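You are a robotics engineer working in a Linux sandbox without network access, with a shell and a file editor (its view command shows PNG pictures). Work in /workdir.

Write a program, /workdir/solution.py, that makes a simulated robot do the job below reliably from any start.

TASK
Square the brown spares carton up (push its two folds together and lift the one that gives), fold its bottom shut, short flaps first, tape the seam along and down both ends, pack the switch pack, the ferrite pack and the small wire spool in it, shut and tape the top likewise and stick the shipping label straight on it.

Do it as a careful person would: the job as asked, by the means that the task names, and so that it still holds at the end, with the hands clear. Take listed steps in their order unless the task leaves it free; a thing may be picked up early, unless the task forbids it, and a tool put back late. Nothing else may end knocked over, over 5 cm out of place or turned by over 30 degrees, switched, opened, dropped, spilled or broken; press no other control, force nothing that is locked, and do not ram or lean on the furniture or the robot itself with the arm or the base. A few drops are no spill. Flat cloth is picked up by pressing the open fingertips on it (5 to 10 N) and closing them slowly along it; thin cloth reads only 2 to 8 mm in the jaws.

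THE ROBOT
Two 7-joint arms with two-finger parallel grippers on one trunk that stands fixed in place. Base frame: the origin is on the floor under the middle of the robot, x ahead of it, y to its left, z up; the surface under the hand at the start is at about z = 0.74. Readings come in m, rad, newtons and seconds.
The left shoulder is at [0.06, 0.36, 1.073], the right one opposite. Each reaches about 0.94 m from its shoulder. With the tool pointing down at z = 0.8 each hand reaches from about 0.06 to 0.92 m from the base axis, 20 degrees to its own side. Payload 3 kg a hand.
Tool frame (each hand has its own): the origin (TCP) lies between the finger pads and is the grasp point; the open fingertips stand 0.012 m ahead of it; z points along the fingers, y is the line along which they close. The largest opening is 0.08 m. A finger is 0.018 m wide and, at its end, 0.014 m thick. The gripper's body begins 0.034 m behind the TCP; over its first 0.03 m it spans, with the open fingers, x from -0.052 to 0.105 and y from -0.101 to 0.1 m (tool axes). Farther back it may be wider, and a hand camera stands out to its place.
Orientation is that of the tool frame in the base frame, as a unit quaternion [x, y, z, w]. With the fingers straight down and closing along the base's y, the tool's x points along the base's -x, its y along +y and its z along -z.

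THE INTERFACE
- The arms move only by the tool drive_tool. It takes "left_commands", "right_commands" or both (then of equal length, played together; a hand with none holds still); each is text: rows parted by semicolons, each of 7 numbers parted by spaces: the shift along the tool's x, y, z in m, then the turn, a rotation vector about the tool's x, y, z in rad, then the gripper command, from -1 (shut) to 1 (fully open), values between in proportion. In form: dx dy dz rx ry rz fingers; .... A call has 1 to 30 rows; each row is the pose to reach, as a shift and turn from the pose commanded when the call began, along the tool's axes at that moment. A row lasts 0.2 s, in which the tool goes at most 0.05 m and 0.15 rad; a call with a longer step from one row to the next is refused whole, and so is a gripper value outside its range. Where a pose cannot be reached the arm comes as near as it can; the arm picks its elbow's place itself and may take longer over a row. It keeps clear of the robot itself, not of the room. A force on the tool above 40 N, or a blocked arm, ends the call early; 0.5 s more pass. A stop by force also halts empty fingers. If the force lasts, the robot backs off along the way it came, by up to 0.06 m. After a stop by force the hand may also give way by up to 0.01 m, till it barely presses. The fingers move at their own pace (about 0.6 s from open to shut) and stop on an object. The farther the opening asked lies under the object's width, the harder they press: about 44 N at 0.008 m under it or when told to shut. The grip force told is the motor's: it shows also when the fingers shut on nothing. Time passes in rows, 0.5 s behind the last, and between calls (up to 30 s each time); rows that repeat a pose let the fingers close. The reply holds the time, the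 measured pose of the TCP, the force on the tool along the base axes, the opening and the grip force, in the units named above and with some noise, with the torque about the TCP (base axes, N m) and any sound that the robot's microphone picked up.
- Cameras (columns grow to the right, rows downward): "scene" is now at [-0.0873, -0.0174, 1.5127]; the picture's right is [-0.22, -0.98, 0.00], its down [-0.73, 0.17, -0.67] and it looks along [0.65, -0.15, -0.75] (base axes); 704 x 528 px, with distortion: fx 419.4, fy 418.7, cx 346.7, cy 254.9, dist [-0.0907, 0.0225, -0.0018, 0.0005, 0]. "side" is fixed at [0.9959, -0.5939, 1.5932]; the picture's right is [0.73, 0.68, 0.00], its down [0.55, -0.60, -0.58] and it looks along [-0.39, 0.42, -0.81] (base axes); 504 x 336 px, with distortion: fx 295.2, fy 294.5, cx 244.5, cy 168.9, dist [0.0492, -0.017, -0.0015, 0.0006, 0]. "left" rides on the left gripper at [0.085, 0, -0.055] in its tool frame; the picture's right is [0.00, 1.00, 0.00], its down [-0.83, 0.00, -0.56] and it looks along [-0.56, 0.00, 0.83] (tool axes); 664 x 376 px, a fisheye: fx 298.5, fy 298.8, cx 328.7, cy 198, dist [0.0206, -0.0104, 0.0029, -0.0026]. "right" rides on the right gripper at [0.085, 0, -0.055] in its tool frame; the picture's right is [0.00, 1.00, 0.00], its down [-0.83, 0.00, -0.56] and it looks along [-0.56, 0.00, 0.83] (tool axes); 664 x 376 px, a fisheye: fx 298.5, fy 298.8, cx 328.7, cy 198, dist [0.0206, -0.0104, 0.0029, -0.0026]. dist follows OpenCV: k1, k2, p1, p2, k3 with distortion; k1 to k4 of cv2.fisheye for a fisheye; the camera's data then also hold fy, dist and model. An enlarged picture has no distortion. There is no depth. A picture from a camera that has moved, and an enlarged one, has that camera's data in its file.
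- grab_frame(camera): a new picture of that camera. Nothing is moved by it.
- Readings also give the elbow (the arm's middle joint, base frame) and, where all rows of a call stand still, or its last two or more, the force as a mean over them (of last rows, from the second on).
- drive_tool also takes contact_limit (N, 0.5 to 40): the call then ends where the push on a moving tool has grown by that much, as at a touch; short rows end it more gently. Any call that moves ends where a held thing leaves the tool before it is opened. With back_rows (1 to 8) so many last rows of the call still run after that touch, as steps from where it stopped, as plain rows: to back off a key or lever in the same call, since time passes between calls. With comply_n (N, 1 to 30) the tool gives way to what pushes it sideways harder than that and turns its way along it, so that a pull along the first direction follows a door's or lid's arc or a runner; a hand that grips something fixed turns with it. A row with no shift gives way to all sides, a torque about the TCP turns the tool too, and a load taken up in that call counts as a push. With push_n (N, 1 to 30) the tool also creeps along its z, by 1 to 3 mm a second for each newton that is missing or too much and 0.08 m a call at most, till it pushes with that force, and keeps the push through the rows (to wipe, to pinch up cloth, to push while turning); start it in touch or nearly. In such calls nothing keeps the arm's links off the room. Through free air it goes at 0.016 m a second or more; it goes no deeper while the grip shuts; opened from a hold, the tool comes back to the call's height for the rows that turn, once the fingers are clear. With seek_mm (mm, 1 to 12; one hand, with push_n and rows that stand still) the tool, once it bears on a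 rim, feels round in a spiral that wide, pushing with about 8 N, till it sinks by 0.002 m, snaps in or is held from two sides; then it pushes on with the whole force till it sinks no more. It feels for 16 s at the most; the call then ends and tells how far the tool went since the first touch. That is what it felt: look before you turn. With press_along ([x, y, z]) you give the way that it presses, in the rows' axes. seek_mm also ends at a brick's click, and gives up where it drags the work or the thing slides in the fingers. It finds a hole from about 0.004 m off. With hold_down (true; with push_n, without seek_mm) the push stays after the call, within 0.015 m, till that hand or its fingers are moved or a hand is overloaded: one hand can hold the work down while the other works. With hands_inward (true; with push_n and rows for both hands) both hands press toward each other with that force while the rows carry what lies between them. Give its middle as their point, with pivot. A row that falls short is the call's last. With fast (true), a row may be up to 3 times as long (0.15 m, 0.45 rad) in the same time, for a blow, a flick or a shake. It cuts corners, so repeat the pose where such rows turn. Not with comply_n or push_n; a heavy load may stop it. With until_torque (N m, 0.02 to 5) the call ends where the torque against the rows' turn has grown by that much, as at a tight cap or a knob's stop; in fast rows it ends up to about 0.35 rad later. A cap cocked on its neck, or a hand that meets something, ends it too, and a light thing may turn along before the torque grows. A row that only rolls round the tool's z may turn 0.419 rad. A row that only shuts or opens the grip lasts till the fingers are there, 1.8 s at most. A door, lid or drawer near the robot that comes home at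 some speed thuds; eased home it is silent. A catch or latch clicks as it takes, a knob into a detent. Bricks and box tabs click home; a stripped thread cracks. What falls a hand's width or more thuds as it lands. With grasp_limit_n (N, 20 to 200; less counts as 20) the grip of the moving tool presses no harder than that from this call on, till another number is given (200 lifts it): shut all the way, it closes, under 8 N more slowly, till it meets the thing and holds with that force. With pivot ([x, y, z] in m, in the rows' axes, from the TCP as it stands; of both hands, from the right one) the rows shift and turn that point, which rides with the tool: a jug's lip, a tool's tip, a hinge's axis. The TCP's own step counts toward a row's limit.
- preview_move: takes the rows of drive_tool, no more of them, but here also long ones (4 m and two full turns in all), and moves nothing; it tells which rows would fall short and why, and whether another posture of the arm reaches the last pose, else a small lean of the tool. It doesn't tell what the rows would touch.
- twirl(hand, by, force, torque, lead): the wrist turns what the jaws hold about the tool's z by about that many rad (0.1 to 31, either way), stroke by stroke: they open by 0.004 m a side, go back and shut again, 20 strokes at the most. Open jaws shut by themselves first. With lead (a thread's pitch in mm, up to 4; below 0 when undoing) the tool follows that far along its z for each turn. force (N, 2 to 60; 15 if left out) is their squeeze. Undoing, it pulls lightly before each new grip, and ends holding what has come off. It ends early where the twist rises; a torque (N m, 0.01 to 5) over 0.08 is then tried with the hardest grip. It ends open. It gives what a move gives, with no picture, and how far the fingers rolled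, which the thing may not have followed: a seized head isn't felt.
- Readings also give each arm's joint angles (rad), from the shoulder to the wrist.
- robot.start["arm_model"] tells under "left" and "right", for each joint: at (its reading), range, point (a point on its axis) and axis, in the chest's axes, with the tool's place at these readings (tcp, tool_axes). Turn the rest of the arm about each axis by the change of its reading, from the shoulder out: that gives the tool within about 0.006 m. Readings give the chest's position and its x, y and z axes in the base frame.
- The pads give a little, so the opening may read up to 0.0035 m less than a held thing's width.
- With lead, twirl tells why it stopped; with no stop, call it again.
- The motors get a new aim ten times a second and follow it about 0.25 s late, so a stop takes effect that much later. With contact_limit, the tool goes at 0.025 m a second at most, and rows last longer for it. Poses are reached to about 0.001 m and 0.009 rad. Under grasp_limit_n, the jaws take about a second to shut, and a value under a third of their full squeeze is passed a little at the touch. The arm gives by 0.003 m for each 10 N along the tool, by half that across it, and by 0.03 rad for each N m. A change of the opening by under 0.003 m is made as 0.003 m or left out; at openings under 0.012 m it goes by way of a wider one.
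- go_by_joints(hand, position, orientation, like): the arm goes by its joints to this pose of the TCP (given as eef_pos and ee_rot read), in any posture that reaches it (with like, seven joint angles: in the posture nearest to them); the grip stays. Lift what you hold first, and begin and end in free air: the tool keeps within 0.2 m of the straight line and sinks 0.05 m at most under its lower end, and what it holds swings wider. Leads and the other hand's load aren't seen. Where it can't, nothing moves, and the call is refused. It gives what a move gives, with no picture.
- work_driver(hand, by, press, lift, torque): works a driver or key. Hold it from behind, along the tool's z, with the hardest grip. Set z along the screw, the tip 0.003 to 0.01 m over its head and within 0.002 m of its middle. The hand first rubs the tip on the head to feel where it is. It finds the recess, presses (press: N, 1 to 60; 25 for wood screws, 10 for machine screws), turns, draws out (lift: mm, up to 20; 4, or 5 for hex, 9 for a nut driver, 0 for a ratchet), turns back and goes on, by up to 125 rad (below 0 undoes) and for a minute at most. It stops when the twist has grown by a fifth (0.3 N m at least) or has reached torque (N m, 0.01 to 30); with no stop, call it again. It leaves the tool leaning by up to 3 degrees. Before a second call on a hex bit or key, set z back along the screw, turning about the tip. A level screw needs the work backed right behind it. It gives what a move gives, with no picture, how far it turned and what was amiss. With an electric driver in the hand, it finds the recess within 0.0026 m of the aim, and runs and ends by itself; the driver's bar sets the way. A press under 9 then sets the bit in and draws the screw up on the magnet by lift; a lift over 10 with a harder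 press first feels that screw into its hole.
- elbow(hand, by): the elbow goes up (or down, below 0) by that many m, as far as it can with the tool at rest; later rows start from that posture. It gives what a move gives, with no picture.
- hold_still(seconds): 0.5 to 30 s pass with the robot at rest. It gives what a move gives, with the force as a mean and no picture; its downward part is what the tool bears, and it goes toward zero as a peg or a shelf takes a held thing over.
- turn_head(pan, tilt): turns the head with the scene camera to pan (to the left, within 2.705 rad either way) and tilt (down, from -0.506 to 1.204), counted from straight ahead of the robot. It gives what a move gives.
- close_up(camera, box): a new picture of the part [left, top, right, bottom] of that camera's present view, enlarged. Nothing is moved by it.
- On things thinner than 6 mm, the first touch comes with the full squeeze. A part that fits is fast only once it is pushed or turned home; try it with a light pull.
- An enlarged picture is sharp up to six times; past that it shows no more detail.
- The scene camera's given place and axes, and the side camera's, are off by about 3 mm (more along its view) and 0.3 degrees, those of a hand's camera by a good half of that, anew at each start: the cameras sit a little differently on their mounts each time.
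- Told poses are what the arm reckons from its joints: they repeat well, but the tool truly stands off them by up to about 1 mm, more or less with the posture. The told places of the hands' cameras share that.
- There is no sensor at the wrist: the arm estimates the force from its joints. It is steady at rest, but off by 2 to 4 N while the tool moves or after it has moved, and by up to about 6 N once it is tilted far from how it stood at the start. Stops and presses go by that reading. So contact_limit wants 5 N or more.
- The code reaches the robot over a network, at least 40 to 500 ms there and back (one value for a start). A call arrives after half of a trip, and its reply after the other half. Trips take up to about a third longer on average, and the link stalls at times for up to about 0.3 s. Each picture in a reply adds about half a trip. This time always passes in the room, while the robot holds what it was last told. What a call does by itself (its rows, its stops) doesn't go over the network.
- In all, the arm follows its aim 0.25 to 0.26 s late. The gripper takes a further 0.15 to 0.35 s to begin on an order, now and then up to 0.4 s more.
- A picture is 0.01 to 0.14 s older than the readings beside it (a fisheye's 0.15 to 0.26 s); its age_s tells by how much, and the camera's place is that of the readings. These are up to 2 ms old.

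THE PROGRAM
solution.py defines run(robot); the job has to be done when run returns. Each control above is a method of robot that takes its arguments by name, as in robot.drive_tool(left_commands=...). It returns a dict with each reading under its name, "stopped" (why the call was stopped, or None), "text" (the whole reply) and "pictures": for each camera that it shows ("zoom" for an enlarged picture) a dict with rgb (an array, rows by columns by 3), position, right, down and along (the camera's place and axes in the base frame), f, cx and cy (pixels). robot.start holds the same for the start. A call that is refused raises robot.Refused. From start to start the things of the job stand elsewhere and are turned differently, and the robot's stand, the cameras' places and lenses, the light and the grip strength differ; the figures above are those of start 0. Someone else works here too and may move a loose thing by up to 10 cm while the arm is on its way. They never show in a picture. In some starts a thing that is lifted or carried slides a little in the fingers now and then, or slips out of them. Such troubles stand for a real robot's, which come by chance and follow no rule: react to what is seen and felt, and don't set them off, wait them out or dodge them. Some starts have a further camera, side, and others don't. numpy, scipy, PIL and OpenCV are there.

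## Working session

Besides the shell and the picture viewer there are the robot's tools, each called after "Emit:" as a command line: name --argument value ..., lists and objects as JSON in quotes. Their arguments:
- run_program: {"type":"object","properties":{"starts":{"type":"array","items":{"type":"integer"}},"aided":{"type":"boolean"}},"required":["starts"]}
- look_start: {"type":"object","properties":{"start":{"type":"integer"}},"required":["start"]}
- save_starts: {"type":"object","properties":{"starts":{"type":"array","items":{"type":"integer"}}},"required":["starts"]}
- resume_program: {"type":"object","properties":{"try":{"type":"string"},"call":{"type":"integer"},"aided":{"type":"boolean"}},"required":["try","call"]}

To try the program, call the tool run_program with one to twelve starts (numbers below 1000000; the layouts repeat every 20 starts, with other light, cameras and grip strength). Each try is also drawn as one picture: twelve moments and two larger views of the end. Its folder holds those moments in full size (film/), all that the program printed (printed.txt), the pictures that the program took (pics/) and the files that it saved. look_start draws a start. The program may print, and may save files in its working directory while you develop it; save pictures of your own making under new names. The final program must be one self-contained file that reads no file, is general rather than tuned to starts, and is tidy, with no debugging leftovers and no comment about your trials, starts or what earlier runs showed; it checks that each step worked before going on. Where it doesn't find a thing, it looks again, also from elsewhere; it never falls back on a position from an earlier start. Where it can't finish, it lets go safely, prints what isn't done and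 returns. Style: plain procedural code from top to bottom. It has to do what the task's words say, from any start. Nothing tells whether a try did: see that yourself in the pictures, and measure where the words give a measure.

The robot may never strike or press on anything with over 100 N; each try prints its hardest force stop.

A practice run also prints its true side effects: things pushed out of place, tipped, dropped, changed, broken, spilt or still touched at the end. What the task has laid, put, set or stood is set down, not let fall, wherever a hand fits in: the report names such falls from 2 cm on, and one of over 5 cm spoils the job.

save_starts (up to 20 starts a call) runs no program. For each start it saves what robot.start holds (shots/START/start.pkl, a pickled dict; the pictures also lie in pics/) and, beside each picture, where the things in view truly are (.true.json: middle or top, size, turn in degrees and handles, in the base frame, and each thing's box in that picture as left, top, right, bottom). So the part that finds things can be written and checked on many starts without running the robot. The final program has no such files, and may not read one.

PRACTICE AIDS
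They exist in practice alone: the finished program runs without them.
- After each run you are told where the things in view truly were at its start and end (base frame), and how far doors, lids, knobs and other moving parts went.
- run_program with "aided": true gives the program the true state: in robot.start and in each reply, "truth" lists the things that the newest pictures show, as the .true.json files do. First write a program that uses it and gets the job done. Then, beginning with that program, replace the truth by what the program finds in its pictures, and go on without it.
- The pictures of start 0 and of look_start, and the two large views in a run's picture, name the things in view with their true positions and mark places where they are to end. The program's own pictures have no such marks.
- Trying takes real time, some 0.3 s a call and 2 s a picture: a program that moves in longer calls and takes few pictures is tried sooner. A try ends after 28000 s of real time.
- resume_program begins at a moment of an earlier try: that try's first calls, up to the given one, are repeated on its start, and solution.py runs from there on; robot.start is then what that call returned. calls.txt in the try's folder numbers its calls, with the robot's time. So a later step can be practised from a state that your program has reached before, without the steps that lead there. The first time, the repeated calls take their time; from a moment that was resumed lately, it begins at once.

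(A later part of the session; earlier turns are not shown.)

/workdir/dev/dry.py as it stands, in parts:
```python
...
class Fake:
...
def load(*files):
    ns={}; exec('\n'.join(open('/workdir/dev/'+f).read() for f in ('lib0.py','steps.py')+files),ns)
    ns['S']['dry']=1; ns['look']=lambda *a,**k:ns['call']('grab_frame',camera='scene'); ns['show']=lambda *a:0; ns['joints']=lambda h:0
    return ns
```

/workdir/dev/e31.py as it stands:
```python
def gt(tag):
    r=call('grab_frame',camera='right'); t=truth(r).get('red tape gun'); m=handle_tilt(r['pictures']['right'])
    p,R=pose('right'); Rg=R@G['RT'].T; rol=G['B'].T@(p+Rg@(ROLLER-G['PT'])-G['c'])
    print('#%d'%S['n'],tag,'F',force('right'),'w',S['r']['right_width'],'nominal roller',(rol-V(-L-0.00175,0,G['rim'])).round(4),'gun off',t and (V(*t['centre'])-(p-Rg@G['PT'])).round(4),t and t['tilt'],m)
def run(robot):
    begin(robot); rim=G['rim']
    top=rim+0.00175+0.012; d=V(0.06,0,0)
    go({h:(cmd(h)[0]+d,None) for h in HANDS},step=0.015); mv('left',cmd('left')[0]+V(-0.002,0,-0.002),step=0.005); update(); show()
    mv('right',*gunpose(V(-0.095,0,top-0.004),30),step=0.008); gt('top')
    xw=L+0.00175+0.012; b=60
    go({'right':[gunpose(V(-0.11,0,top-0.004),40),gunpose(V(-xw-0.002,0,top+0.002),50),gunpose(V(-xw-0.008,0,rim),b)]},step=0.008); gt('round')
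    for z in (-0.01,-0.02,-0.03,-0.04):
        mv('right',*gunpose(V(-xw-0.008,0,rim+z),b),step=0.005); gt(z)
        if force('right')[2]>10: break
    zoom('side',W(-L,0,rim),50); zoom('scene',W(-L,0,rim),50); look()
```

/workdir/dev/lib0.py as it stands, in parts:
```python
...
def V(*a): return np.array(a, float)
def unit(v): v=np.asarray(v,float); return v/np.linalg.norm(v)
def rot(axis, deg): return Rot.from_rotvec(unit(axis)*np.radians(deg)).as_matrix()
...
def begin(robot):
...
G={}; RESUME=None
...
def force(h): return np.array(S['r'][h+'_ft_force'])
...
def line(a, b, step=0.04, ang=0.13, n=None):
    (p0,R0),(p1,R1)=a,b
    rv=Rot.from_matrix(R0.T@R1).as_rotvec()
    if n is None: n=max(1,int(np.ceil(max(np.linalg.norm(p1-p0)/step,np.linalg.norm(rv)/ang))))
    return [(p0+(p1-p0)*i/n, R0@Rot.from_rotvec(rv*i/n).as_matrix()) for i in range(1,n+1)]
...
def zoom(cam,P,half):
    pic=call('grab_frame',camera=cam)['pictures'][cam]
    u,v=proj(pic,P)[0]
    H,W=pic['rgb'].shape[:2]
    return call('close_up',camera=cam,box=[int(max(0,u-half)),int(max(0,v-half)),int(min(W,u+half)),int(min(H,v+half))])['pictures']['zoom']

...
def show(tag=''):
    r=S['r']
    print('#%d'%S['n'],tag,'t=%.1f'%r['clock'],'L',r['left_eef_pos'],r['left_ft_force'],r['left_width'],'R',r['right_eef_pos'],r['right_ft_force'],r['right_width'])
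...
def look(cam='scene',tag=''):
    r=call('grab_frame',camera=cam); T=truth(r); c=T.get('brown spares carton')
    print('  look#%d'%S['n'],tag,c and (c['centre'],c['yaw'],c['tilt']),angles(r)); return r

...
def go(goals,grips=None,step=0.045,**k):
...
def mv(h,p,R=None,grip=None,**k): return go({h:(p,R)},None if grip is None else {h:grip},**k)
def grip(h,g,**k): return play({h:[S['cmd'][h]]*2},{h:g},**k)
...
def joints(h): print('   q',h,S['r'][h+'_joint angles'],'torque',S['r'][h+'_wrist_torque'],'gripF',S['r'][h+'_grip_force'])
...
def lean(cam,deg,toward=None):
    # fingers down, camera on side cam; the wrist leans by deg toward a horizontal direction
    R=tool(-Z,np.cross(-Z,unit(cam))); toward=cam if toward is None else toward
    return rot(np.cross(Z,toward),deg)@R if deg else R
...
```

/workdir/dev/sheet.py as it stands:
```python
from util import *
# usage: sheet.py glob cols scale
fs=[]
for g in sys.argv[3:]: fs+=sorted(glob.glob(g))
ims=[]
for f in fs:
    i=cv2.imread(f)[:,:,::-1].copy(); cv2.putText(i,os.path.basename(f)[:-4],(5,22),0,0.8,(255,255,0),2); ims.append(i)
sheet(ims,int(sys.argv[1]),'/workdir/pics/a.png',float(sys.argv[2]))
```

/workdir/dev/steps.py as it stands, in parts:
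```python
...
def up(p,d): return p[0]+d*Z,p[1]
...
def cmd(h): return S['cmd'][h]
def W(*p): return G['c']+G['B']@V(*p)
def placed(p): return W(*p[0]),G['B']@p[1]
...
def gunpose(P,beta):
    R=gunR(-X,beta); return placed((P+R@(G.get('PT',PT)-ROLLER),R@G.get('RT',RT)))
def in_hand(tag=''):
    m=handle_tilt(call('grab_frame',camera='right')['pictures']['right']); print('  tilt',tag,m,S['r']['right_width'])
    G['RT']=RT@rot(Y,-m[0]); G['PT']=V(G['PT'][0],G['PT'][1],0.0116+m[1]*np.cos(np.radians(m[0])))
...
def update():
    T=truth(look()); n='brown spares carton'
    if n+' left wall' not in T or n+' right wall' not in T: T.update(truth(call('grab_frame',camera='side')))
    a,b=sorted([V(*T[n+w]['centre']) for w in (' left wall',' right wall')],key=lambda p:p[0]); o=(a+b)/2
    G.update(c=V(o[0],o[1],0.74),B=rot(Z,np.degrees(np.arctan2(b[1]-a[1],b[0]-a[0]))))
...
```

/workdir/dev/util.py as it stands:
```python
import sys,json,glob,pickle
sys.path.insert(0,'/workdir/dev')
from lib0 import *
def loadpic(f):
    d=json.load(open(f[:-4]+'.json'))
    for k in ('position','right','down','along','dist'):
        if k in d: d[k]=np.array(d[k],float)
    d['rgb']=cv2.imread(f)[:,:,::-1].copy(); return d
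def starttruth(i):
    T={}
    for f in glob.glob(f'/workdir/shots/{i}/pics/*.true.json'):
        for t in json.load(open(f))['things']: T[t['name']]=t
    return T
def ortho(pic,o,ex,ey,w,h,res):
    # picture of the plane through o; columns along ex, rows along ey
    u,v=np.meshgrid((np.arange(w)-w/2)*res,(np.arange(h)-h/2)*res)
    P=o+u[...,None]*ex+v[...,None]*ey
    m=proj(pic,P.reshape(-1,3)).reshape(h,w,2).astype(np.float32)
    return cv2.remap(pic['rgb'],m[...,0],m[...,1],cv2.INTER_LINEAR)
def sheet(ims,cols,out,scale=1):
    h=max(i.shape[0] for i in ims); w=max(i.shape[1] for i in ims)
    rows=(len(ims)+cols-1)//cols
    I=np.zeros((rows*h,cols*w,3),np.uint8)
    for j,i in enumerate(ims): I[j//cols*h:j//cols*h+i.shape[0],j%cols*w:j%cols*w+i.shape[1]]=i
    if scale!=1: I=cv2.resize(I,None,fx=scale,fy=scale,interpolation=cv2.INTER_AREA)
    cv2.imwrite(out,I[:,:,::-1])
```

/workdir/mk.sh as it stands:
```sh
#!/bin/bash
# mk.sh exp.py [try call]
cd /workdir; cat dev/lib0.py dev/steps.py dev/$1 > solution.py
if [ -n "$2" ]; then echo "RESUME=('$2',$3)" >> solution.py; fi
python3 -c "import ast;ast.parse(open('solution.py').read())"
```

Emit:
resume_program --try "047_start16" --call 139 --aided true

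```text
start 16: the program ran to its end; ended at 240 s after 20 calls; force stops 0; side effects: spares carton back bottom is still touched; spares gun is still touched; picture: runs/048_start16/film.png
truly, at the start (base frame, m): brown spares carton middle [0.479, -0.062, 0.742], turned -93.0 degrees; switch pack middle [0.417, 0.214, 0.757], turned -89.0 degrees; brown spares carton inside top [0.44, -0.06, 0.818], turned -93.0 degrees; ferrite pack middle [0.513, 0.177, 0.756], turned -108.0 degrees; small wire spool middle [0.454, 0.323, 0.756], turned 88.0 degrees; shipping label middle [0.605, 0.289, 0.815], turned -95.0 degrees; label feeder middle [0.638, 0.286, 0.777], turned -95.0 degrees; carton leaflet middle [0.88, -0.137, 0.873], turned -86.0 degrees; brown spares carton front top flap middle [0.563, -0.066, 0.742], turned to 0.0 degrees (shut 90.0, open 0.0); brown spares carton left top flap middle [0.561, -0.031, 0.748], turned to 0.0 degrees (shut 90.0, open 0.0); brown spares carton back top flap middle [0.555, -0.216, 0.751], turned to 0.0 degrees (shut 90.0, open 0.0); brown spares carton left wall middle [0.481, -0.027, 0.748], turned to 2.0 degrees (shut 90.0, open 0.0); brown spares carton back wall middle [0.472, -0.211, 0.751], turned to 178.0 degrees (shut 90.0, open 0.0); brown spares carton left bottom flap middle [0.401, -0.022, 0.748], turned to 0.0 degrees (shut 90.0, open 0.0); brown spares carton front bottom flap middle [0.396, -0.057, 0.742], turned to 0.0 degrees (shut 90.0, open 0.0); brown spares carton back bottom flap middle [0.388, -0.207, 0.751], turned to 0.0 degrees (shut 90.0, open 0.0)
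truly, at the end (base frame, m): brown spares carton middle [0.629, -0.187, 0.861], turned 0.0 degrees; switch pack middle [0.417, 0.214, 0.757], turned -89.0 degrees; brown spares carton inside top [0.629, -0.11, 0.901], turned 0.0 degrees; ferrite pack middle [0.513, 0.177, 0.756], turned -108.0 degrees; small wire spool middle [0.454, 0.323, 0.756], turned 88.0 degrees; shipping label middle [0.605, 0.289, 0.815], turned -95.0 degrees; brown spares carton back bottom flap middle [0.635, -0.071, 0.907], turned to 90.3 degrees (shut 90.0, open 0.0); red tape gun middle [0.402, -0.112, 0.982], turned 0.0 degrees; brown spares carton left bottom flap middle [0.558, -0.112, 0.903], turned to 90.0 degrees (shut 90.0, open 0.0); brown spares carton back wall middle [0.635, -0.033, 0.861], turned to 92.5 degrees (shut 90.0, open 0.0); brown spares carton left wall middle [0.52, -0.11, 0.861], turned to 87.5 degrees (shut 90.0, open 0.0); brown spares carton front bottom flap middle [0.629, -0.149, 0.907], turned to 90.3 degrees (shut 90.0, open 0.0); brown spares carton right bottom flap middle [0.706, -0.108, 0.903], turned to 90.0 degrees (shut 90.0, open 0.0); brown spares carton back top flap middle [0.635, -0.033, 0.778], turned to 0.3 degrees (shut 90.0, open 0.0); brown spares carton left top flap middle [0.519, -0.11, 0.782], turned to -1.3 degrees (shut 90.0, open 0.0); brown spares carton right wall middle [0.744, -0.109, 0.861], turned to 87.5 degrees (shut 90.0, open 0.0)
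truly, parts that move: brown spares carton front top flap turns from 90 (shut) to 0 (open) degrees: 0 at the start, 0 to 0 on the way, 0 at the end; brown spares carton left top flap turns from 90 (shut) to 0 (open) degrees: 0 at the start, -1.3 to 0 on the way, -1.3 at the end; brown spares carton back top flap turns from 90 (shut) to 0 (open) degrees: 0 at the start, -0.2 to 0.3 on the way, 0.3 at the end; brown spares carton left wall turns from 90 (shut) to 0 (open) degrees: 2 at the start, 2 to 87.5 on the way, 87.5 at the end; brown spares carton back wall turns from 90 (shut) to 0 (open) degrees: 178 at the start, 92.5 to 178 on the way, 92.5 at the end; brown spares carton left bottom flap turns from 90 (shut) to 0 (open) degrees: 0 at the start, 0 to 90 on the way, 90 at the end; brown spares carton front bottom flap turns from 90 (shut) to 0 (open) degrees: 0 at the start, 0 to 90.3 on the way, 90.3 at the end; brown spares carton back bottom flap turns from 90 (shut) to 0 (open) degrees: 0 at the start, 0 to 90.3 on the way, 90.3 at the end
  look#142  ([0.629, -0.187, 0.861], 0.0, 90) bb=90 bt=0 bw=92 fb=90 lb=90 lt=-1 lw=88 rb=90 rw=88
#142  t=223.7 L [0.5877, -0.0447, 0.9236] [-1.7, 2.3, 11.8] 0.08 R [0.4726, -0.0976, 1.0995] [1.7, 0.5, 4.2] 0.022
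#144 top F [ 1.4 -0.5  9.5] w 0.022 nominal roller [0.0198 0.0002 0.0119] gun off [0.0012 0.0001 0.0005] 90 [-0.0618 -0.0239  0.0001  0.0001]
   >> ['heard: rip']
#146 round F [ 0.9 -0.1 -0.2] w 0.022 nominal roller [-0.0208  0.0005 -0.0012] gun off [ 0.0016 -0.      0.0004] 90 [ 2.0903 -0.0214  0.0001  0.0004]
#148 -0.01 F [ 2.4 -0.8 -2.6] w 0.022 nominal roller [-0.0213  0.0003 -0.0115] gun off [0.0022 0.0001 0.0007] 90 [ 2.3283 -0.0211  0.0002  0.0004]
#150 -0.02 F [ 3.2 -0.5 -2. ] w 0.022 nominal roller [-0.0206  0.0002 -0.021 ] gun off [ 0.0014 -0.0007  0.0002] 90 [ 2.2734 -0.0212  0.0005  0.0003]
#152 -0.03 F [ 2.4  0.6 -1.8] w 0.022 nominal roller [-0.0215 -0.0003 -0.0313] gun off [0.0023 0.0008 0.0005] 90 [ 2.3998 -0.0212  0.0004  0.0004]
#154 -0.04 F [ 1.2  1.1 -2.7] w 0.022 nominal roller [-0.021  -0.0004 -0.0404] gun off [ 0.0018 -0.0001 -0.0004] 90 [ 2.3877 -0.0212  0.0004  0.0004]
  look#159  ([0.629, -0.187, 0.861], 0.0, 90) bb=90 bt=0 bw=92 fb=90 lb=90 lt=-1 lw=88 rb=90 rw=88
```

```bash
cd /workdir; python3 - <<'E'
s=open('dev/e31.py').read()
g=s[:s.index('def run')]
open('dev/steps.py','a').write(g)
open('dev/e32.py','w').write('''def run(robot):
    begin(robot); rim=G['rim']; xw=L+0.00175+0.012; b=60; z=rim-0.045
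    mv('right',*gunpose(V(-xw-0.006,0,z),b),step=0.005); f0=force('right')
    for d in (0.001,-0.001,-0.003,-0.005,-0.007,-0.009):
        mv('right',*gunpose(V(-xw-d,0,z),b),step=0.005); gt(d)
        if force('right')[0]-f0[0]<-6: break
    zoom('scene',W(-L,0,rim),50)
    d+=0.003
    for b in (54,48,44,40,36,32):
        r=mv('right',*gunpose(V(-xw-d,0,z),b),step=0.005); gt(b)
        if np.linalg.norm(force('right'))>14: break
    zoom('scene',W(-L,0,rim),50); look()
    mv('right',*gunpose(V(-xw-0.03,0,z),b),step=0.008); gt('off')
    mv('right',*gunpose(V(-xw-0.05,-0.05,z+0.02),b),step=0.01); gt('off'); zoom('scene',W(-L,0,rim),50)
''')
E
./mk.sh e32.py 048_start16 159
```

```text
(no output)
```

Emit:
resume_program --try "048_start16" --call 159 --aided true

```text
start 16: the program ran to its end; ended at 269 s after 32 calls; force stops 0; side effects: spares carton back bottom is still touched; spares gun is still touched; picture: runs/049_start16/film.png
truly, at the start (base frame, m): brown spares carton middle [0.479, -0.062, 0.742], turned -93.0 degrees; switch pack middle [0.417, 0.214, 0.757], turned -89.0 degrees; brown spares carton inside top [0.44, -0.06, 0.818], turned -93.0 degrees; ferrite pack middle [0.513, 0.177, 0.756], turned -108.0 degrees; small wire spool middle [0.454, 0.323, 0.756], turned 88.0 degrees; shipping label middle [0.605, 0.289, 0.815], turned -95.0 degrees; label feeder middle [0.638, 0.286, 0.777], turned -95.0 degrees; carton leaflet middle [0.88, -0.137, 0.873], turned -86.0 degrees; brown spares carton front top flap middle [0.563, -0.066, 0.742], turned to 0.0 degrees (shut 90.0, open 0.0); brown spares carton left top flap middle [0.561, -0.031, 0.748], turned to 0.0 degrees (shut 90.0, open 0.0); brown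 spares carton back top flap middle [0.555, -0.216, 0.751], turned to 0.0 degrees (shut 90.0, open 0.0); brown spares carton left wall middle [0.481, -0.027, 0.748], turned to 2.0 degrees (shut 90.0, open 0.0); brown spares carton back wall middle [0.472, -0.211, 0.751], turned to 178.0 degrees (shut 90.0, open 0.0); brown spares carton left bottom flap middle [0.401, -0.022, 0.748], turned to 0.0 degrees (shut 90.0, open 0.0); brown spares carton front bottom flap middle [0.396, -0.057, 0.742], turned to 0.0 degrees (shut 90.0, open 0.0); brown spares carton back bottom flap middle [0.388, -0.207, 0.751], turned to 0.0 degrees (shut 90.0, open 0.0)
truly, at the end (base frame, m): brown spares carton middle [0.632, -0.186, 0.861], turned 1.0 degrees; switch pack middle [0.417, 0.214, 0.757], turned -89.0 degrees; brown spares carton inside top [0.631, -0.109, 0.901], turned 1.0 degrees; ferrite pack middle [0.513, 0.177, 0.756], turned -108.0 degrees; small wire spool middle [0.454, 0.323, 0.756], turned 88.0 degrees; shipping label middle [0.605, 0.289, 0.815], turned -95.0 degrees; brown spares carton back bottom flap middle [0.637, -0.07, 0.907], turned to 90.2 degrees (shut 90.0, open 0.0); red tape gun middle [0.425, -0.162, 1.029], turned -1.0 degrees; brown spares carton left bottom flap middle [0.56, -0.112, 0.903], turned to 89.9 degrees (shut 90.0, open 0.0); brown spares carton back wall middle [0.636, -0.032, 0.861], turned to 92.5 degrees (shut 90.0, open 0.0); brown spares carton left wall middle [0.522, -0.111, 0.861], turned to 87.5 degrees (shut 90.0, open 0.0); brown spares carton front bottom flap middle [0.631, -0.148, 0.907], turned to 90.2 degrees (shut 90.0, open 0.0); brown spares carton right bottom flap middle [0.708, -0.106, 0.903], turned to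 89.9 degrees (shut 90.0, open 0.0); brown spares carton back top flap middle [0.636, -0.033, 0.778], turned to 0.6 degrees (shut 90.0, open 0.0); brown spares carton left top flap middle [0.521, -0.111, 0.782], turned to -1.3 degrees (shut 90.0, open 0.0); brown spares carton right wall middle [0.746, -0.107, 0.861], turned to 87.5 degrees (shut 90.0, open 0.0)
truly, parts that move: brown spares carton front top flap turns from 90 (shut) to 0 (open) degrees: 0 at the start, 0 to 0 on the way, 0 at the end; brown spares carton left top flap turns from 90 (shut) to 0 (open) degrees: 0 at the start, -1.3 to 0 on the way, -1.3 at the end; brown spares carton back top flap turns from 90 (shut) to 0 (open) degrees: 0 at the start, -0.2 to 0.7 on the way, 0.6 at the end; brown spares carton left wall turns from 90 (shut) to 0 (open) degrees: 2 at the start, 2 to 87.5 on the way, 87.5 at the end; brown spares carton back wall turns from 90 (shut) to 0 (open) degrees: 178 at the start, 92.5 to 178 on the way, 92.5 at the end; brown spares carton left bottom flap turns from 90 (shut) to 0 (open) degrees: 0 at the start, 0 to 90 on the way, 89.9 at the end; brown spares carton front bottom flap turns from 90 (shut) to 0 (open) degrees: 0 at the start, 0 to 90.3 on the way, 90.2 at the end; brown spares carton back bottom flap turns from 90 (shut) to 0 (open) degrees: 0 at the start, 0 to 90.3 on the way, 90.2 at the end
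#162 0.001 F [-1.4 -0.4 -1.7] w 0.022 nominal roller [-0.0155  0.0003 -0.0467] gun off [0.0025 0.0004 0.0001] 90 [ 2.5828 -0.0208  0.0003  0.0004]
   >> ['heard: rip']
#164 -0.001 F [-2.4 -1.6 -0.1] w 0.022 nominal roller [-0.0141 -0.0001 -0.0473] gun off [0.0017 0.0003 0.0004] 90 [ 2.6151 -0.0207  0.0003  0.0006]
#166 -0.003 F [-2.6 -0.2 -1.5] w 0.022 nominal roller [-0.0128 -0.0003 -0.0477] gun off [ 0.0022  0.0004 -0.0003] 90 [ 2.3468 -0.0208  0.0005  0.0009]
#168 -0.005 F [-4.4  0.8 -0.5] w 0.022 nominal roller [-0.0116 -0.     -0.0477] gun off [ 0.0017 -0.0004  0.0004] 90 [ 2.1901 -0.0208  0.0004  0.0011]
#172 54 F [ 0.2 -1.3 -2. ] w 0.022 nominal roller [-0.0112 -0.0003 -0.0462] gun off [ 0.0016 -0.0004 -0.0001] 90 [ 1.8829 -0.0211  0.0005  0.0012]
#174 48 F [-0.6 -1.9 -2. ] w 0.022 nominal roller [-0.0115 -0.0006 -0.046 ] gun off [ 0.0014 -0.0005 -0.0004] 90 [ 1.6015 -0.0215  0.0004  0.0011]
#176 44 F [ 0.8 -0.8 -2.9] w 0.022 nominal roller [-0.0113 -0.0003 -0.0461] gun off [ 0.0013 -0.0004 -0.0002] 90 [ 1.0376 -0.0221  0.0003  0.0012]
   >> ['heard: snap']
#178 40 F [-1.4 -1.7 -0.6] w 0.022 nominal roller [-0.0119 -0.0008 -0.0464] gun off [ 0.0009 -0.0003  0.0001] 90 [ 0.2321 -0.0231  0.0004  0.0011]
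#180 36 F [-2.   0.2 -1.9] w 0.022 nominal roller [-0.0135 -0.0004 -0.0463] gun off [ 0.0018 -0.0004 -0.0004] 90 [-0.3967 -0.0238  0.0004  0.0013]
#182 32 F [-3.  -0.8 -0.5] w 0.0223 nominal roller [-0.0132 -0.0003 -0.0468] gun off [ 0.0012 -0.001  -0.0005] 90 [-0.9256 -0.0244  0.0004  0.0019]
  look#185  ([0.632, -0.186, 0.861], 1.0, 90) bb=90 bt=1 bw=92 fb=90 lb=90 lt=-1 lw=88 rb=90 rw=88
#187 off F [ 2.  -1.3 -2.7] w 0.0223 nominal roller [-0.0428 -0.0001 -0.0456] gun off [ 0.0012 -0.0006 -0.0003] 90 [-0.3545 -0.0238  0.0001  0.002 ]
#189 off F [ 1.3  0.5 -2.2] w 0.0223 nominal roller [-0.0622 -0.0502 -0.0249] gun off [ 0.0005 -0.0007 -0.001 ] 90 [-1.0229 -0.0245  0.0001  0.0018]
```

```bash
cd /workdir
cd dev; python3 sheet.py 3 0.8 "../runs/049_start16/pics/*zoom.png"
```

```text
(no output)
```

View /workdir/pics/a.png

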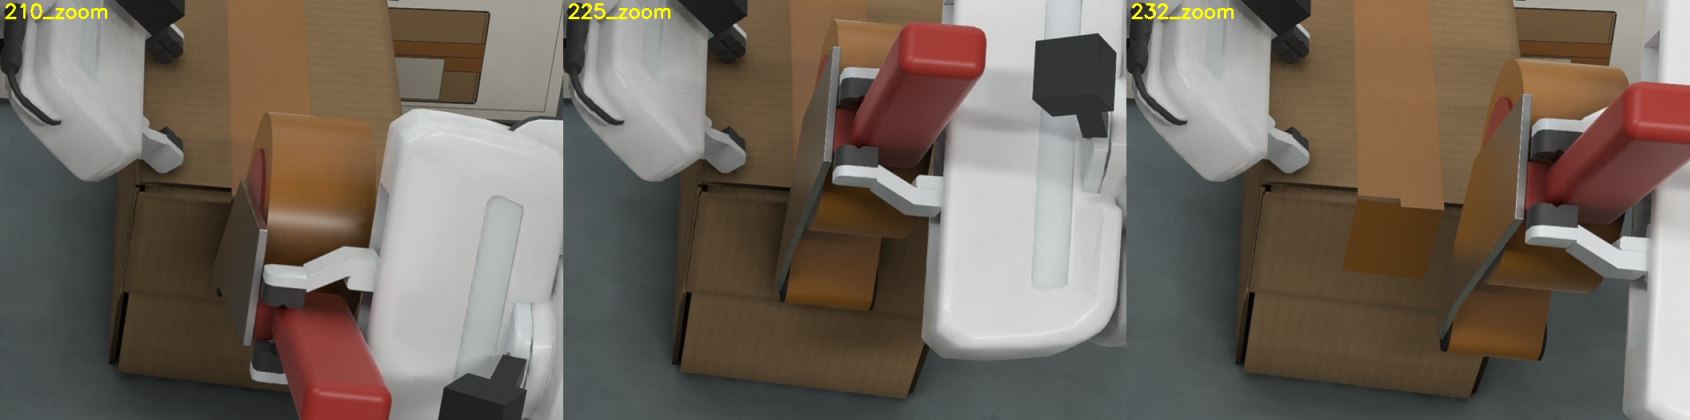

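```bash
cd /workdir/dev; python3 - <<'E'
from util import *
names=set()
for i in range(20): names|=set(starttruth(i))
print(sorted(names))
T=starttruth(16)
for n in ('carton leaflet','label feeder','shipping label','red tape gun','brown spares carton inside','small wire spool'): print(T.get(n))
for i in range(20):
    T=starttruth(i)
    def f(n):
        t=T.get(n); return '   -   '*2+'     ' if not t else '%6.3f %6.3f %4.0f '%(t['centre'][0],t['centre'][1],t['yaw']+90 if t['yaw']<-45 else t['yaw'])
    print('%2d'%i,'|'.join(f(n) for n in ('brown spares carton','carton leaflet','red tape gun','switch pack','ferrite pack','small wire spool','shipping label')))
E
```

```text
['brown spares carton', 'brown spares carton back bottom flap', 'brown spares carton back top flap', 'brown spares carton back wall', 'brown spares carton front bottom flap', 'brown spares carton front top flap', 'brown spares carton inside', 'brown spares carton left bottom flap', 'brown spares carton left top flap', 'brown spares carton left wall', 'brown spares carton right bottom flap', 'brown spares carton right top flap', 'brown spares carton right wall', 'carton leaflet', 'ferrite pack', 'label feeder', 'red tape gun', 'shipping label', 'small wire spool', 'switch pack']
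{'name': 'carton leaflet', 'centre': [0.88, -0.137, 0.873], 'size': [0.42, 0.193, 0.265], 'yaw': -86.0, 'tilt': 0, 'foot_top_z': [0.74, 1.005], 'box': [-7, 216, 216, 431]}
{'name': 'label feeder', 'centre': [0.638, 0.286, 0.777], 'size': [0.12, 0.118, 0.075], 'yaw': -95.0, 'tilt': 0, 'foot_top_z': [0.74, 0.815], 'box': [226, 107, 347, 225]}
{'name': 'shipping label', 'centre': [0.605, 0.289, 0.815], 'size': [0.07, 0.1, 0.0], 'yaw': -95.0, 'tilt': 0, 'foot_top_z': [0.814, 0.816], 'box': [247, 99, 325, 195]}
None
{'name': 'brown spares carton inside', 'top': [0.44, -0.06, 0.818], 'size': [0.208, 0.138], 'yaw': -93.0}
{'name': 'small wire spool', 'centre': [0.454, 0.323, 0.756], 'size': [0.054, 0.054, 0.032], 'yaw': 88.0, 'tilt': 0, 'foot_top_z': [0.74, 0.772], 'box': [289, -33, 348, 20]}
 0  0.625 -0.314    5 |   -      -        | 0.620 -0.642   10 | 0.493 -0.010  -12 | 0.602 -0.035  -67 | 0.588  0.104   76 | 0.716  0.101    1 
 1  0.511 -0.291   -3 | 0.883 -0.322   -8 | 0.536 -0.622    6 | 0.402 -0.052  120 | 0.552 -0.056  134 | 0.427  0.105  120 | 0.595  0.088    3 
 2  0.657 -0.102    0 |   -      -        | 0.731 -0.531    6 | 0.578  0.098    5 | 0.686  0.108  153 | 0.577  0.198  100 | 0.791  0.180    0 
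 3  0.474 -0.203    4 |   -      -        | 0.485 -0.597  -16 | 0.352 -0.005  -57 | 0.478  0.002   39 | 0.450  0.143   59 | 0.589  0.163    7 
 4  0.624 -0.135   -1 |   -      -        |   -      -        | 0.498  0.115  -67 | 0.624  0.152  -54 | 0.540  0.255   81 | 0.733  0.263    2 
 5  0.666 -0.215   -4 |   -      -        |   -      -        | 0.565 -0.005   84 | 0.702  0.052   38 | 0.622  0.174   89 | 0.745  0.190   -1 
 6  0.616 -0.208   12 |   -      -        |   -      -        | 0.524  0.015  -35 | 0.645  0.092   85 | 0.561  0.180   86 | 0.742  0.150    0 
 7  0.522 -0.044    7 |   -      -        | 0.580 -0.380   -2 | 0.458  0.153   25 | 0.569  0.226   13 | 0.489  0.334   84 | 0.682  0.271   22 
 8  0.452 -0.062   19 | 0.838 -0.017    1 |   -      -        | 0.337  0.142  -87 | 0.470  0.241   -9 | 0.416  0.338   71 | 0.593  0.261  -12 
 9  0.581 -0.181   -5 |   -      -        |   -      -        | 0.463  0.105   26 | 0.576  0.118    3 | 0.498  0.235   98 | 0.664  0.177    6 
10  0.666 -0.152   -5 |   -      -        |   -      -        | 0.546  0.003   57 | 0.648  0.058   11 | 0.649  0.177   84 | 0.776  0.142  -24 
11  0.528 -0.166   -4 |   -      -        |   -      -        | 0.397  0.037   50 | 0.520  0.053  156 | 0.491  0.179   55 | 0.639  0.168    8 
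12  0.669 -0.155    6 |   -      -        |   -      -        | 0.562  0.087   10 | 0.691  0.113  161 | 0.618  0.224   91 | 0.771  0.240   -7 
13  0.628 -0.036   -5 |   -      -        |   -      -        | 0.533  0.183   16 | 0.643  0.171   21 | 0.529  0.293   83 | 0.741  0.252    6 
14  0.608 -0.108   10 |   -      -        | 0.679 -0.489   12 | 0.513  0.159   26 | 0.629  0.109    3 | 0.542  0.276   94 | 0.734  0.257    1 
15  0.619 -0.082   -7 |   -      -        |   -      -        | 0.512  0.146  -22 | 0.606  0.154    1 | 0.538  0.303  113 | 0.700  0.285    2 
16  0.479 -0.062   -3 | 0.880 -0.137    4 |   -      -        | 0.417  0.214    1 | 0.513  0.177  -18 | 0.454  0.323   88 | 0.605  0.289   -5 
17  0.622 -0.168   -8 |   -      -        |   -      -        | 0.516  0.051  104 | 0.599  0.102   -6 | 0.539  0.205   85 | 0.720  0.237   -8 
18  0.586 -0.245  -15 |   -      -        |   -      -        | 0.503  0.005   58 | 0.626  0.011   49 | 0.578  0.107   95 | 0.742  0.100    0 
19  0.476 -0.219   -4 |   -      -        |   -      -        | 0.370  0.073   57 | 0.481  0.041   -3 | 0.435  0.227   84 | 0.571  0.181    6 
```

```bash
cd /workdir
cat dev/caps.py dev/dry.py; tail -3 runs/049_start16/joints.txt | cut -c1-60,200-900 | tail -1
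```

```text
from util import *
import itertools
DH=[(0,0.333,0),(0,0,-1),(0,0.316,1),(0.0825,0,1),(-0.0825,0.384,-1),(0,0,1),(0.088,0,1)]
SGS={'left':V(-1,1,-1,-1,-1,-1,-1),'right':V(1,1,1,-1,1,-1,1)}; OFS={'left':V(0,0,0,0,0,np.pi,-np.pi/4),'right':V(0,0,0,0,0,np.pi,np.pi/4)}
RG=np.array([[-2.86,2.86],[-1.73,1.73],[-2.86,2.86],[0.10,3.04],[-2.86,2.86],[-0.58,3.12],[-3.65,2.08]])
TOOL={}
def frames(h,q):
    T=np.eye(4); T[:3,3]=(0.06,0.36 if h=='left' else -0.36,0.74); out=[]
    for (a,d,al),t in zip(DH,SGS[h]*q+OFS[h]):
        ca,sa=(1,0) if al==0 else (0,al); c,s=np.cos(t),np.sin(t)
        T=T@np.array([[c,-s,0,a],[s*ca,c*ca,-sa,-d*sa],[s*sa,c*sa,ca,d*ca],[0,0,0,1]]); out.append(T)
    out.append(T@TOOL[h]); return out
def ik(h,p,R,q,iters=40,null=0.0):
    q=np.array(q,float); mid=RG.mean(1); half=(RG[:,1]-RG[:,0])/2
    for i in range(iters):
        F=frames(h,q); P=F[7][:3,3]
        e=np.r_[p-P,0.3*cv2.Rodrigues(R@F[7][:3,:3].T)[0].ravel()]
        if np.linalg.norm(e)<2e-4 and i>0 and (null==0 or i>=iters-8): break
        ax=np.array([f[:3,2] for f in F[:7]])*SGS[h][:,None]; pts=np.array([f[:3,3] for f in F[:7]])
        J=np.r_[np.cross(ax,P-pts).T,0.3*ax.T]; u=(q-mid)/half
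        w=1/(1+np.maximum(0,np.abs(u)-0.8)**2*2000); Ji=(w[:,None]*J.T)@np.linalg.inv(J@(w[:,None]*J.T)+1e-5*np.eye(6))
        dq=Ji@e
        if null and i<iters-8: dq+=(np.eye(7)-Ji@J)@(-null*4*u**3)
        dq*=min(1,0.3/max(1e-9,abs(dq).max())); q=np.clip(q+dq,RG[:,0],RG[:,1])
    return q,np.linalg.norm(e)
CAP=[('l2',1,(0,0,-.06),(0,0,.06),.06),('l3',2,(0,0,-.22),(0,0,-.07),.06),('l4',3,(0,0,-.06),(0,0,.06),.06),
 ('l5a',4,(0,0,-.31),(0,0,-.21),.06),('l5b',4,(0,.08,-.2),(0,.08,-.06),.028),('l5c',4,(0,.04,0),(0,.08,0),.048),('l6',5,(0,0,-.03),(0,0,.012),.048),('l7',6,(0,0,-.04),(0,0,.07),.044),
 ('body',7,(0,-.08,-.06),(0,.08,-.06),.025),('body2',7,(0,-.07,-.085),(0,.07,-.085),.028),('bbox',7,(-.036,0,-.064),(-.036,0,-.072),.019),('cam',7,(.094,-.006,-.07),(.094,.006,-.07),.016),('bar',7,(.03,0,-.1),(.08,0,-.073),.01),
 ('fing',7,(0,0,.003),(0,0,-.035),.012)]
def caps(h,q):
    F=frames(h,q); return [(n,(F[i]@np.r_[a,1])[:3],(F[i]@np.r_[b,1])[:3],r) for n,i,a,b,r in CAP]
def cloud(h,q):
    P=[];r=[];n=[]
    for name,a,b,rad in caps(h,q):
        k=max(2,int(np.linalg.norm(b-a)/0.015)+1); P+=list(np.linspace(a,b,k)); r+=[rad]*k; n+=[name]*k
    return np.array(P),np.array(r),n
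def clear(ql,qr):
    a,ra,na=cloud('left',ql); b,rb,nb=cloud('right',qr)
    D=np.linalg.norm(a[:,None]-b[None],axis=2)-ra[:,None]-rb[None]; i,j=np.unravel_index(D.argmin(),D.shape)
    return D[i,j],na[i],nb[j]
def _fit():
    s=pickle.load(open('/workdir/shots/0/start.pkl','rb'))
    for h in ('left','right'):
        T=np.eye(4); T[:3,3]=s[h+'_eef_pos']; T[:3,:3]=Rot.from_quat(s[h+'_ee_rot']).as_matrix(); TOOL[h]=np.eye(4)
        TOOL[h]=np.linalg.inv(frames(h,np.array(s[h+'_joint angles']))[6])@T
    print(s['arm_model']['left']['range'],s['arm_model']['right']['range']) if __name__=='__main__' else 0
_fit()
if __name__=='__main__':
    print(TOOL)
    for h,q in (('left',[-0.087, 0.695, 1.103, 2.538, -2.599, 1.061, 1.154]),('left',[-1.161, -0.215, 2.04, 2.34, -0.553, 0.428, 1.389]),('right',[0.171, 0.047, 0.236, 2.272, 0.106, 1.072, -2.794])):
        print(frames(h,np.array(q))[7][:3].round(3))
def family(h,p,R,n=60,seed=0,sep=0.45):
    rng=np.random.default_rng(seed); out=[]
    for i in range(n):
        q=rng.uniform(RG[:,0],RG[:,1])*V(.6,.6,.8,1,1,1,1); q,e=ik(h,p,R,q,iters=60)
        m=np.minimum(q-RG[:,0],RG[:,1]-q).min()
        if e<1e-3 and m>0.12 and all(abs(q-o).max()>sep for o,_ in out): out.append((q,m))
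    return sorted(out,key=lambda o:frames(h,o[0])[3][2,3],reverse=True)
def lowest(h,q):
    P,r,n=cloud(h,q); k=[i for i,x in enumerate(n) if x[0]=='l' and x not in('l2',)]; return (P[k,2]-r[k]).min()
import caps, numpy as np, pickle, sys
from scipy.spatial.transform import Rotation as Rot
class Fake:
    def __init__(s,start=16,null=0.0,verbose=True):
        s.start=pickle.load(open(f'/workdir/shots/{start}/start.pkl','rb')); s.null=null; s.n=0; s.verbose=verbose; s.worst=[9,9,0]
        s.q={h:np.array(s.start[h+'_joint angles']) for h in ('left','right')}; s.cmd={h:s.pose(h) for h in s.q}; s.g={h:1 for h in s.q}
    def pose(s,h): T=caps.frames(h,s.q[h])[7]; return T[:3,3],T[:3,:3]
    def reply(s):
        r={'text':'','stopped':None,'clock':0}
        for h in s.q:
            p,R=s.cmd[h]; r.update({h+'_eef_pos':list(p.round(4)),h+'_ee_rot':list(Rot.from_matrix(R).as_quat()),h+'_ft_force':[0,0,0],h+'_width':0.003,h+'_grip_force':0,h+'_joint angles':list(s.q[h].round(2)),h+'_wrist_torque':[0,0,0]})
        return r
    def drive_tool(s,**k):
        s.n+=1; rows={h:np.array([[float(v) for v in r.split()] for r in k[h+'_commands'].split(';')]) for h in s.q if h+'_commands' in k}
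        c0=dict(s.cmd); best=(9,); err=0; mg={h:(9,0) for h in s.q}; jump=0
        for i in range(len(next(iter(rows.values())))):
            for h,r in rows.items():
                p,R=c0[h]; s.cmd[h]=(p+R@r[i,:3],R@Rot.from_rotvec(r[i,3:6]).as_matrix()); q0=s.q[h]
                s.q[h],e=caps.ik(h,*s.cmd[h],s.q[h],iters=12 if s.null else 30,null=s.null); err=max(err,e); jump=max(jump,abs(s.q[h]-q0).max())
                m=np.minimum(s.q[h]-caps.RG[:,0],caps.RG[:,1]-s.q[h]); mg[h]=min(mg[h],(m.min(),m.argmin()))
            best=min(best,caps.clear(s.q['left'],s.q['right']))
        s.worst=[min(s.worst[0],best[0]),min(s.worst[1],*[mg[h][0] for h in rows]),max(s.worst[2],err)]
        if s.verbose: print('%3d clear %.3f %s-%s err %.3f jump %.2f'%(s.n,*best,err,jump),*['%s %s m%.2f/%d'%(h[0],s.q[h].round(2),*mg[h]) for h in rows])
        return s.reply()
    def go_by_joints(s,hand,position,orientation,like=None):
        s.n+=1; s.cmd[hand]=(np.array(position),Rot.from_quat(orientation).as_matrix())
        s.q[hand],e=caps.ik(hand,*s.cmd[hand],s.q[hand] if like is None else like,iters=100)
        if s.verbose: print(s.n,'joints',hand,s.q[hand].round(2),round(e,4))
        return s.reply()
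    def grab_frame(s,**k): s.n+=1; return s.reply()
def load(*files):
    ns={}; exec('\n'.join(open('/workdir/dev/'+f).read() for f in ('lib0.py','steps.py')+files),ns)
    ns['S']['dry']=1; ns['look']=lambda *a,**k:ns['call']('grab_frame',camera='scene'); ns['show']=lambda *a:0; ns['joints']=lambda h:0
    return ns
(191, 'close_up', {}, [0.307, 0.457, 0.291, 1.969, 1.143, 0.
```

```bash
cd /workdir; cat >> dev/steps.py <<'E'

def rock(P,n,R):
    s=np.sign(-R[:,0]@n)*0.0088; e=unit(R[:,0]-n*(R[:,0]@n)); return P+s*e-R@V(s,0,0.012),R
SIDE={'left':1,'right':-1}
def flip(way=1,sq=0.003):
    h0=0.108; h1=0.169-h0
    def at(h,phi,z,gap):
        n=SIDE[h]*Y; p,R=rock(n*(H+0.00175+gap),n,lean(n,55+70*phi/180)); T=rot(Y,way*phi)
        return placed((T@p+z*Z,T@R))
    go({h:up(at(h,0,h0,0.05),0.12) for h in HANDS},{h:1 for h in HANDS}); joints('left'); joints('right')
    go({h:[at(h,0,h0,0.04),at(h,0,h0,0.012)] for h in HANDS},step=0.03); show()
    go({h:at(h,0,h0,-sq) for h in HANDS},step=0.005); show('squeeze'); look()
    go({h:[at(h,0,h0+0.02,-sq)]+[at(h,a,min(0.2,h0+0.02+a*0.003),-sq) for a in range(10,61,10)] for h in HANDS},step=0.025); show(60); look()
    go({h:[at(h,a,0.2,-sq) for a in range(70,121,10)] for h in HANDS},step=0.025); show(120); look()
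    go({h:[at(h,a,min(0.2,h1+0.02+(180-a)*0.003),-sq) for a in range(130,181,10)] for h in HANDS},step=0.025); show(180); look(); joints('left'); joints('right')
    go({h:at(h,180,h1-0.001,-sq) for h in HANDS},step=0.006); show('down'); look()
    go({h:[at(h,180,h1,0.01),at(h,180,h1+0.02,0.04),at(h,180,h1+0.15,0.06)] for h in HANDS},step=0.02); G['rim']=0.091; update()
def return_gun(near,yaw):
    Rg=rot(Z,yaw); P=near+Rg@G['PT']; R=Rg@G['RT']
    go({'right':[gunpose(V(-0.1,-0.15,G['rim']+0.05),20),(P+0.2*Z,R),(P+0.02*Z,R)]},step=0.04); mv('right',P,step=0.005); show('gun down')
    grip('right',0.1); mv('right',P+0.15*Z)
E
cat > dev/t6.py <<'E'
import dry,sys,numpy as np
for (x,y,yaw) in ((0.485,-0.09,20),(0.6,-0.28,0),(0.6,-0.1,0)):
  for way in (1,-1):
    ns=dry.load(); f=dry.Fake(16,verbose=True); ns['begin'](f); ns['update']=lambda:0
    ns['G'].update(c=np.array([x,y,0.74]),B=ns['rot']((0,0,1),yaw),rim=0.167); print(x,y,yaw,way)
    f.verbose=(x==0.485); ns['flip'](way); print('  worst',np.round(f.worst,3))
E
cd dev; python3 t6.py
```

```text
0.485 -0.09 20 1
  1 clear 0.249 body-body err 0.000 jump 0.24 l [ 0.79 -0.13 -0.12  2.6   1.98  0.48 -2.38] m0.37/3 r [-0.2   0.19  0.18  2.19  0.87  1.34 -2.4 ] m0.78/3
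  2 clear 0.182 fing-fing err 0.000 jump 0.10 l [ 0.79  0.27 -0.12  2.44  2.31  0.64 -2.73] m0.45/3 r [-0.14  0.42  0.22  2.22  0.96  1.11 -2.56] m0.82/3
  3 clear 0.152 fing-fing err 0.000 jump 0.01 l [ 0.8   0.3  -0.11  2.4   2.31  0.63 -2.71] m0.55/4 r [-0.12  0.41  0.24  2.24  0.98  1.09 -2.55] m0.80/3
  5 clear 0.149 fing-fing err 0.000 jump 0.17 l [ 0.6   0.22 -0.12  2.52  2.16  1.25 -1.73] m0.52/3 r [-0.18  0.54  0.18  2.01  1.01  1.72 -1.52] m0.80/3
  7 clear 0.146 fing-fing err 0.000 jump 0.13 l [ 0.48  0.14  0.15  2.61  2.67  1.11 -0.9 ] m0.19/4 r [-0.15  0.37  0.11  2.28  1.32  1.55 -0.56] m0.76/3
  9 clear 0.149 fing-fing err 0.000 jump 0.16 l [0.28 0.4  0.38 2.35 2.36 0.55 0.22] m0.13/4 r [0.06 0.47 0.06 2.21 1.06 1.11 0.52] m0.70/3
 11 clear 0.152 fing-fing err 0.000 jump 0.01 l [0.29 0.46 0.36 2.33 2.39 0.57 0.16] m0.47/4 r [0.06 0.52 0.06 2.19 1.07 1.09 0.48] m0.83/3
 13 clear 0.172 fing-fing err 0.000 jump 0.09 l [ 0.2  -0.12  0.43  2.63  2.02  0.57  0.73] m0.41/3 r [-0.01  0.22 -0.02  2.18  0.89  1.35  0.69] m0.85/3
  worst [0.146 0.134 0.   ]
0.485 -0.09 20 -1
  1 clear 0.249 body-body err 0.000 jump 0.24 l [ 0.79 -0.13 -0.12  2.6   1.98  0.48 -2.38] m0.37/3 r [-0.2   0.19  0.18  2.19  0.87  1.34 -2.4 ] m0.78/3
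  2 clear 0.182 fing-fing err 0.000 jump 0.10 l [ 0.79  0.27 -0.12  2.44  2.31  0.64 -2.73] m0.45/3 r [-0.14  0.42  0.22  2.22  0.96  1.11 -2.56] m0.82/3
  3 clear 0.152 fing-fing err 0.000 jump 0.01 l [ 0.8   0.3  -0.11  2.4   2.31  0.63 -2.71] m0.55/4 r [-0.12  0.41  0.24  2.24  0.98  1.09 -2.55] m0.80/3
  5 clear 0.149 fing-fing err 0.000 jump 0.56 l [ 1.98  0.5  -1.25  2.65  2.84  1.3  -3.65] m0.00/6 r [-0.7   0.47  0.69  2.29  1.17  1.35 -3.64] m0.01/6
  7 clear 0.148 fing-fing err 0.146 jump 0.24 l [ 2.09  1.46 -1.32  2.66  2.86  1.91 -3.65] m0.00/4 r [-1.26  1.73  1.41  2.09 -0.33  1.25 -3.65] m0.00/1
  9 clear 0.186 body-body err 0.325 jump 0.11 l [ 2.42  1.73 -1.24  2.59  2.86  1.67 -3.65] m0.00/1 r [-1.41  1.73  1.32  2.26 -1.17  1.11 -3.65] m0.00/1
 11 clear 0.186 body-body err 0.328 jump 0.01 l [ 2.46  1.73 -1.19  2.57  2.86  1.61 -3.65] m0.00/1 r [-1.42  1.73  1.28  2.24 -1.19  1.08 -3.65] m0.00/1
 13 clear 0.210 cam-body err 0.335 jump 0.08 l [ 2.15  1.73 -1.56  2.78  2.86  2.18 -3.65] m0.00/1 r [-1.42  1.73  1.64  2.22 -1.01  1.37 -3.65] m0.00/1
  worst [0.148 0.    0.335]
0.6 -0.28 0 1
  worst [0.146 0.696 0.   ]
0.6 -0.28 0 -1
  worst [0.146 0.    0.347]
0.6 -0.1 0 1
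  worst [0.146 0.666 0.   ]
0.6 -0.1 0 -1
  worst [0.146 0.    0.388]
```

```bash
cd /workdir; cat > dev/e33.py <<'E'
def run(robot):
    begin(robot); in_hand()
    go({'left':[up(cmd('left'),0.02),(cmd('left')[0]+V(-0.03,0.1,0.12),None)]}); update()
    return_gun(V(0.55,-0.449,0.769),13); update()
    flip()
E
./mk.sh e33.py 049_start16 191
```

```text
(no output)
```

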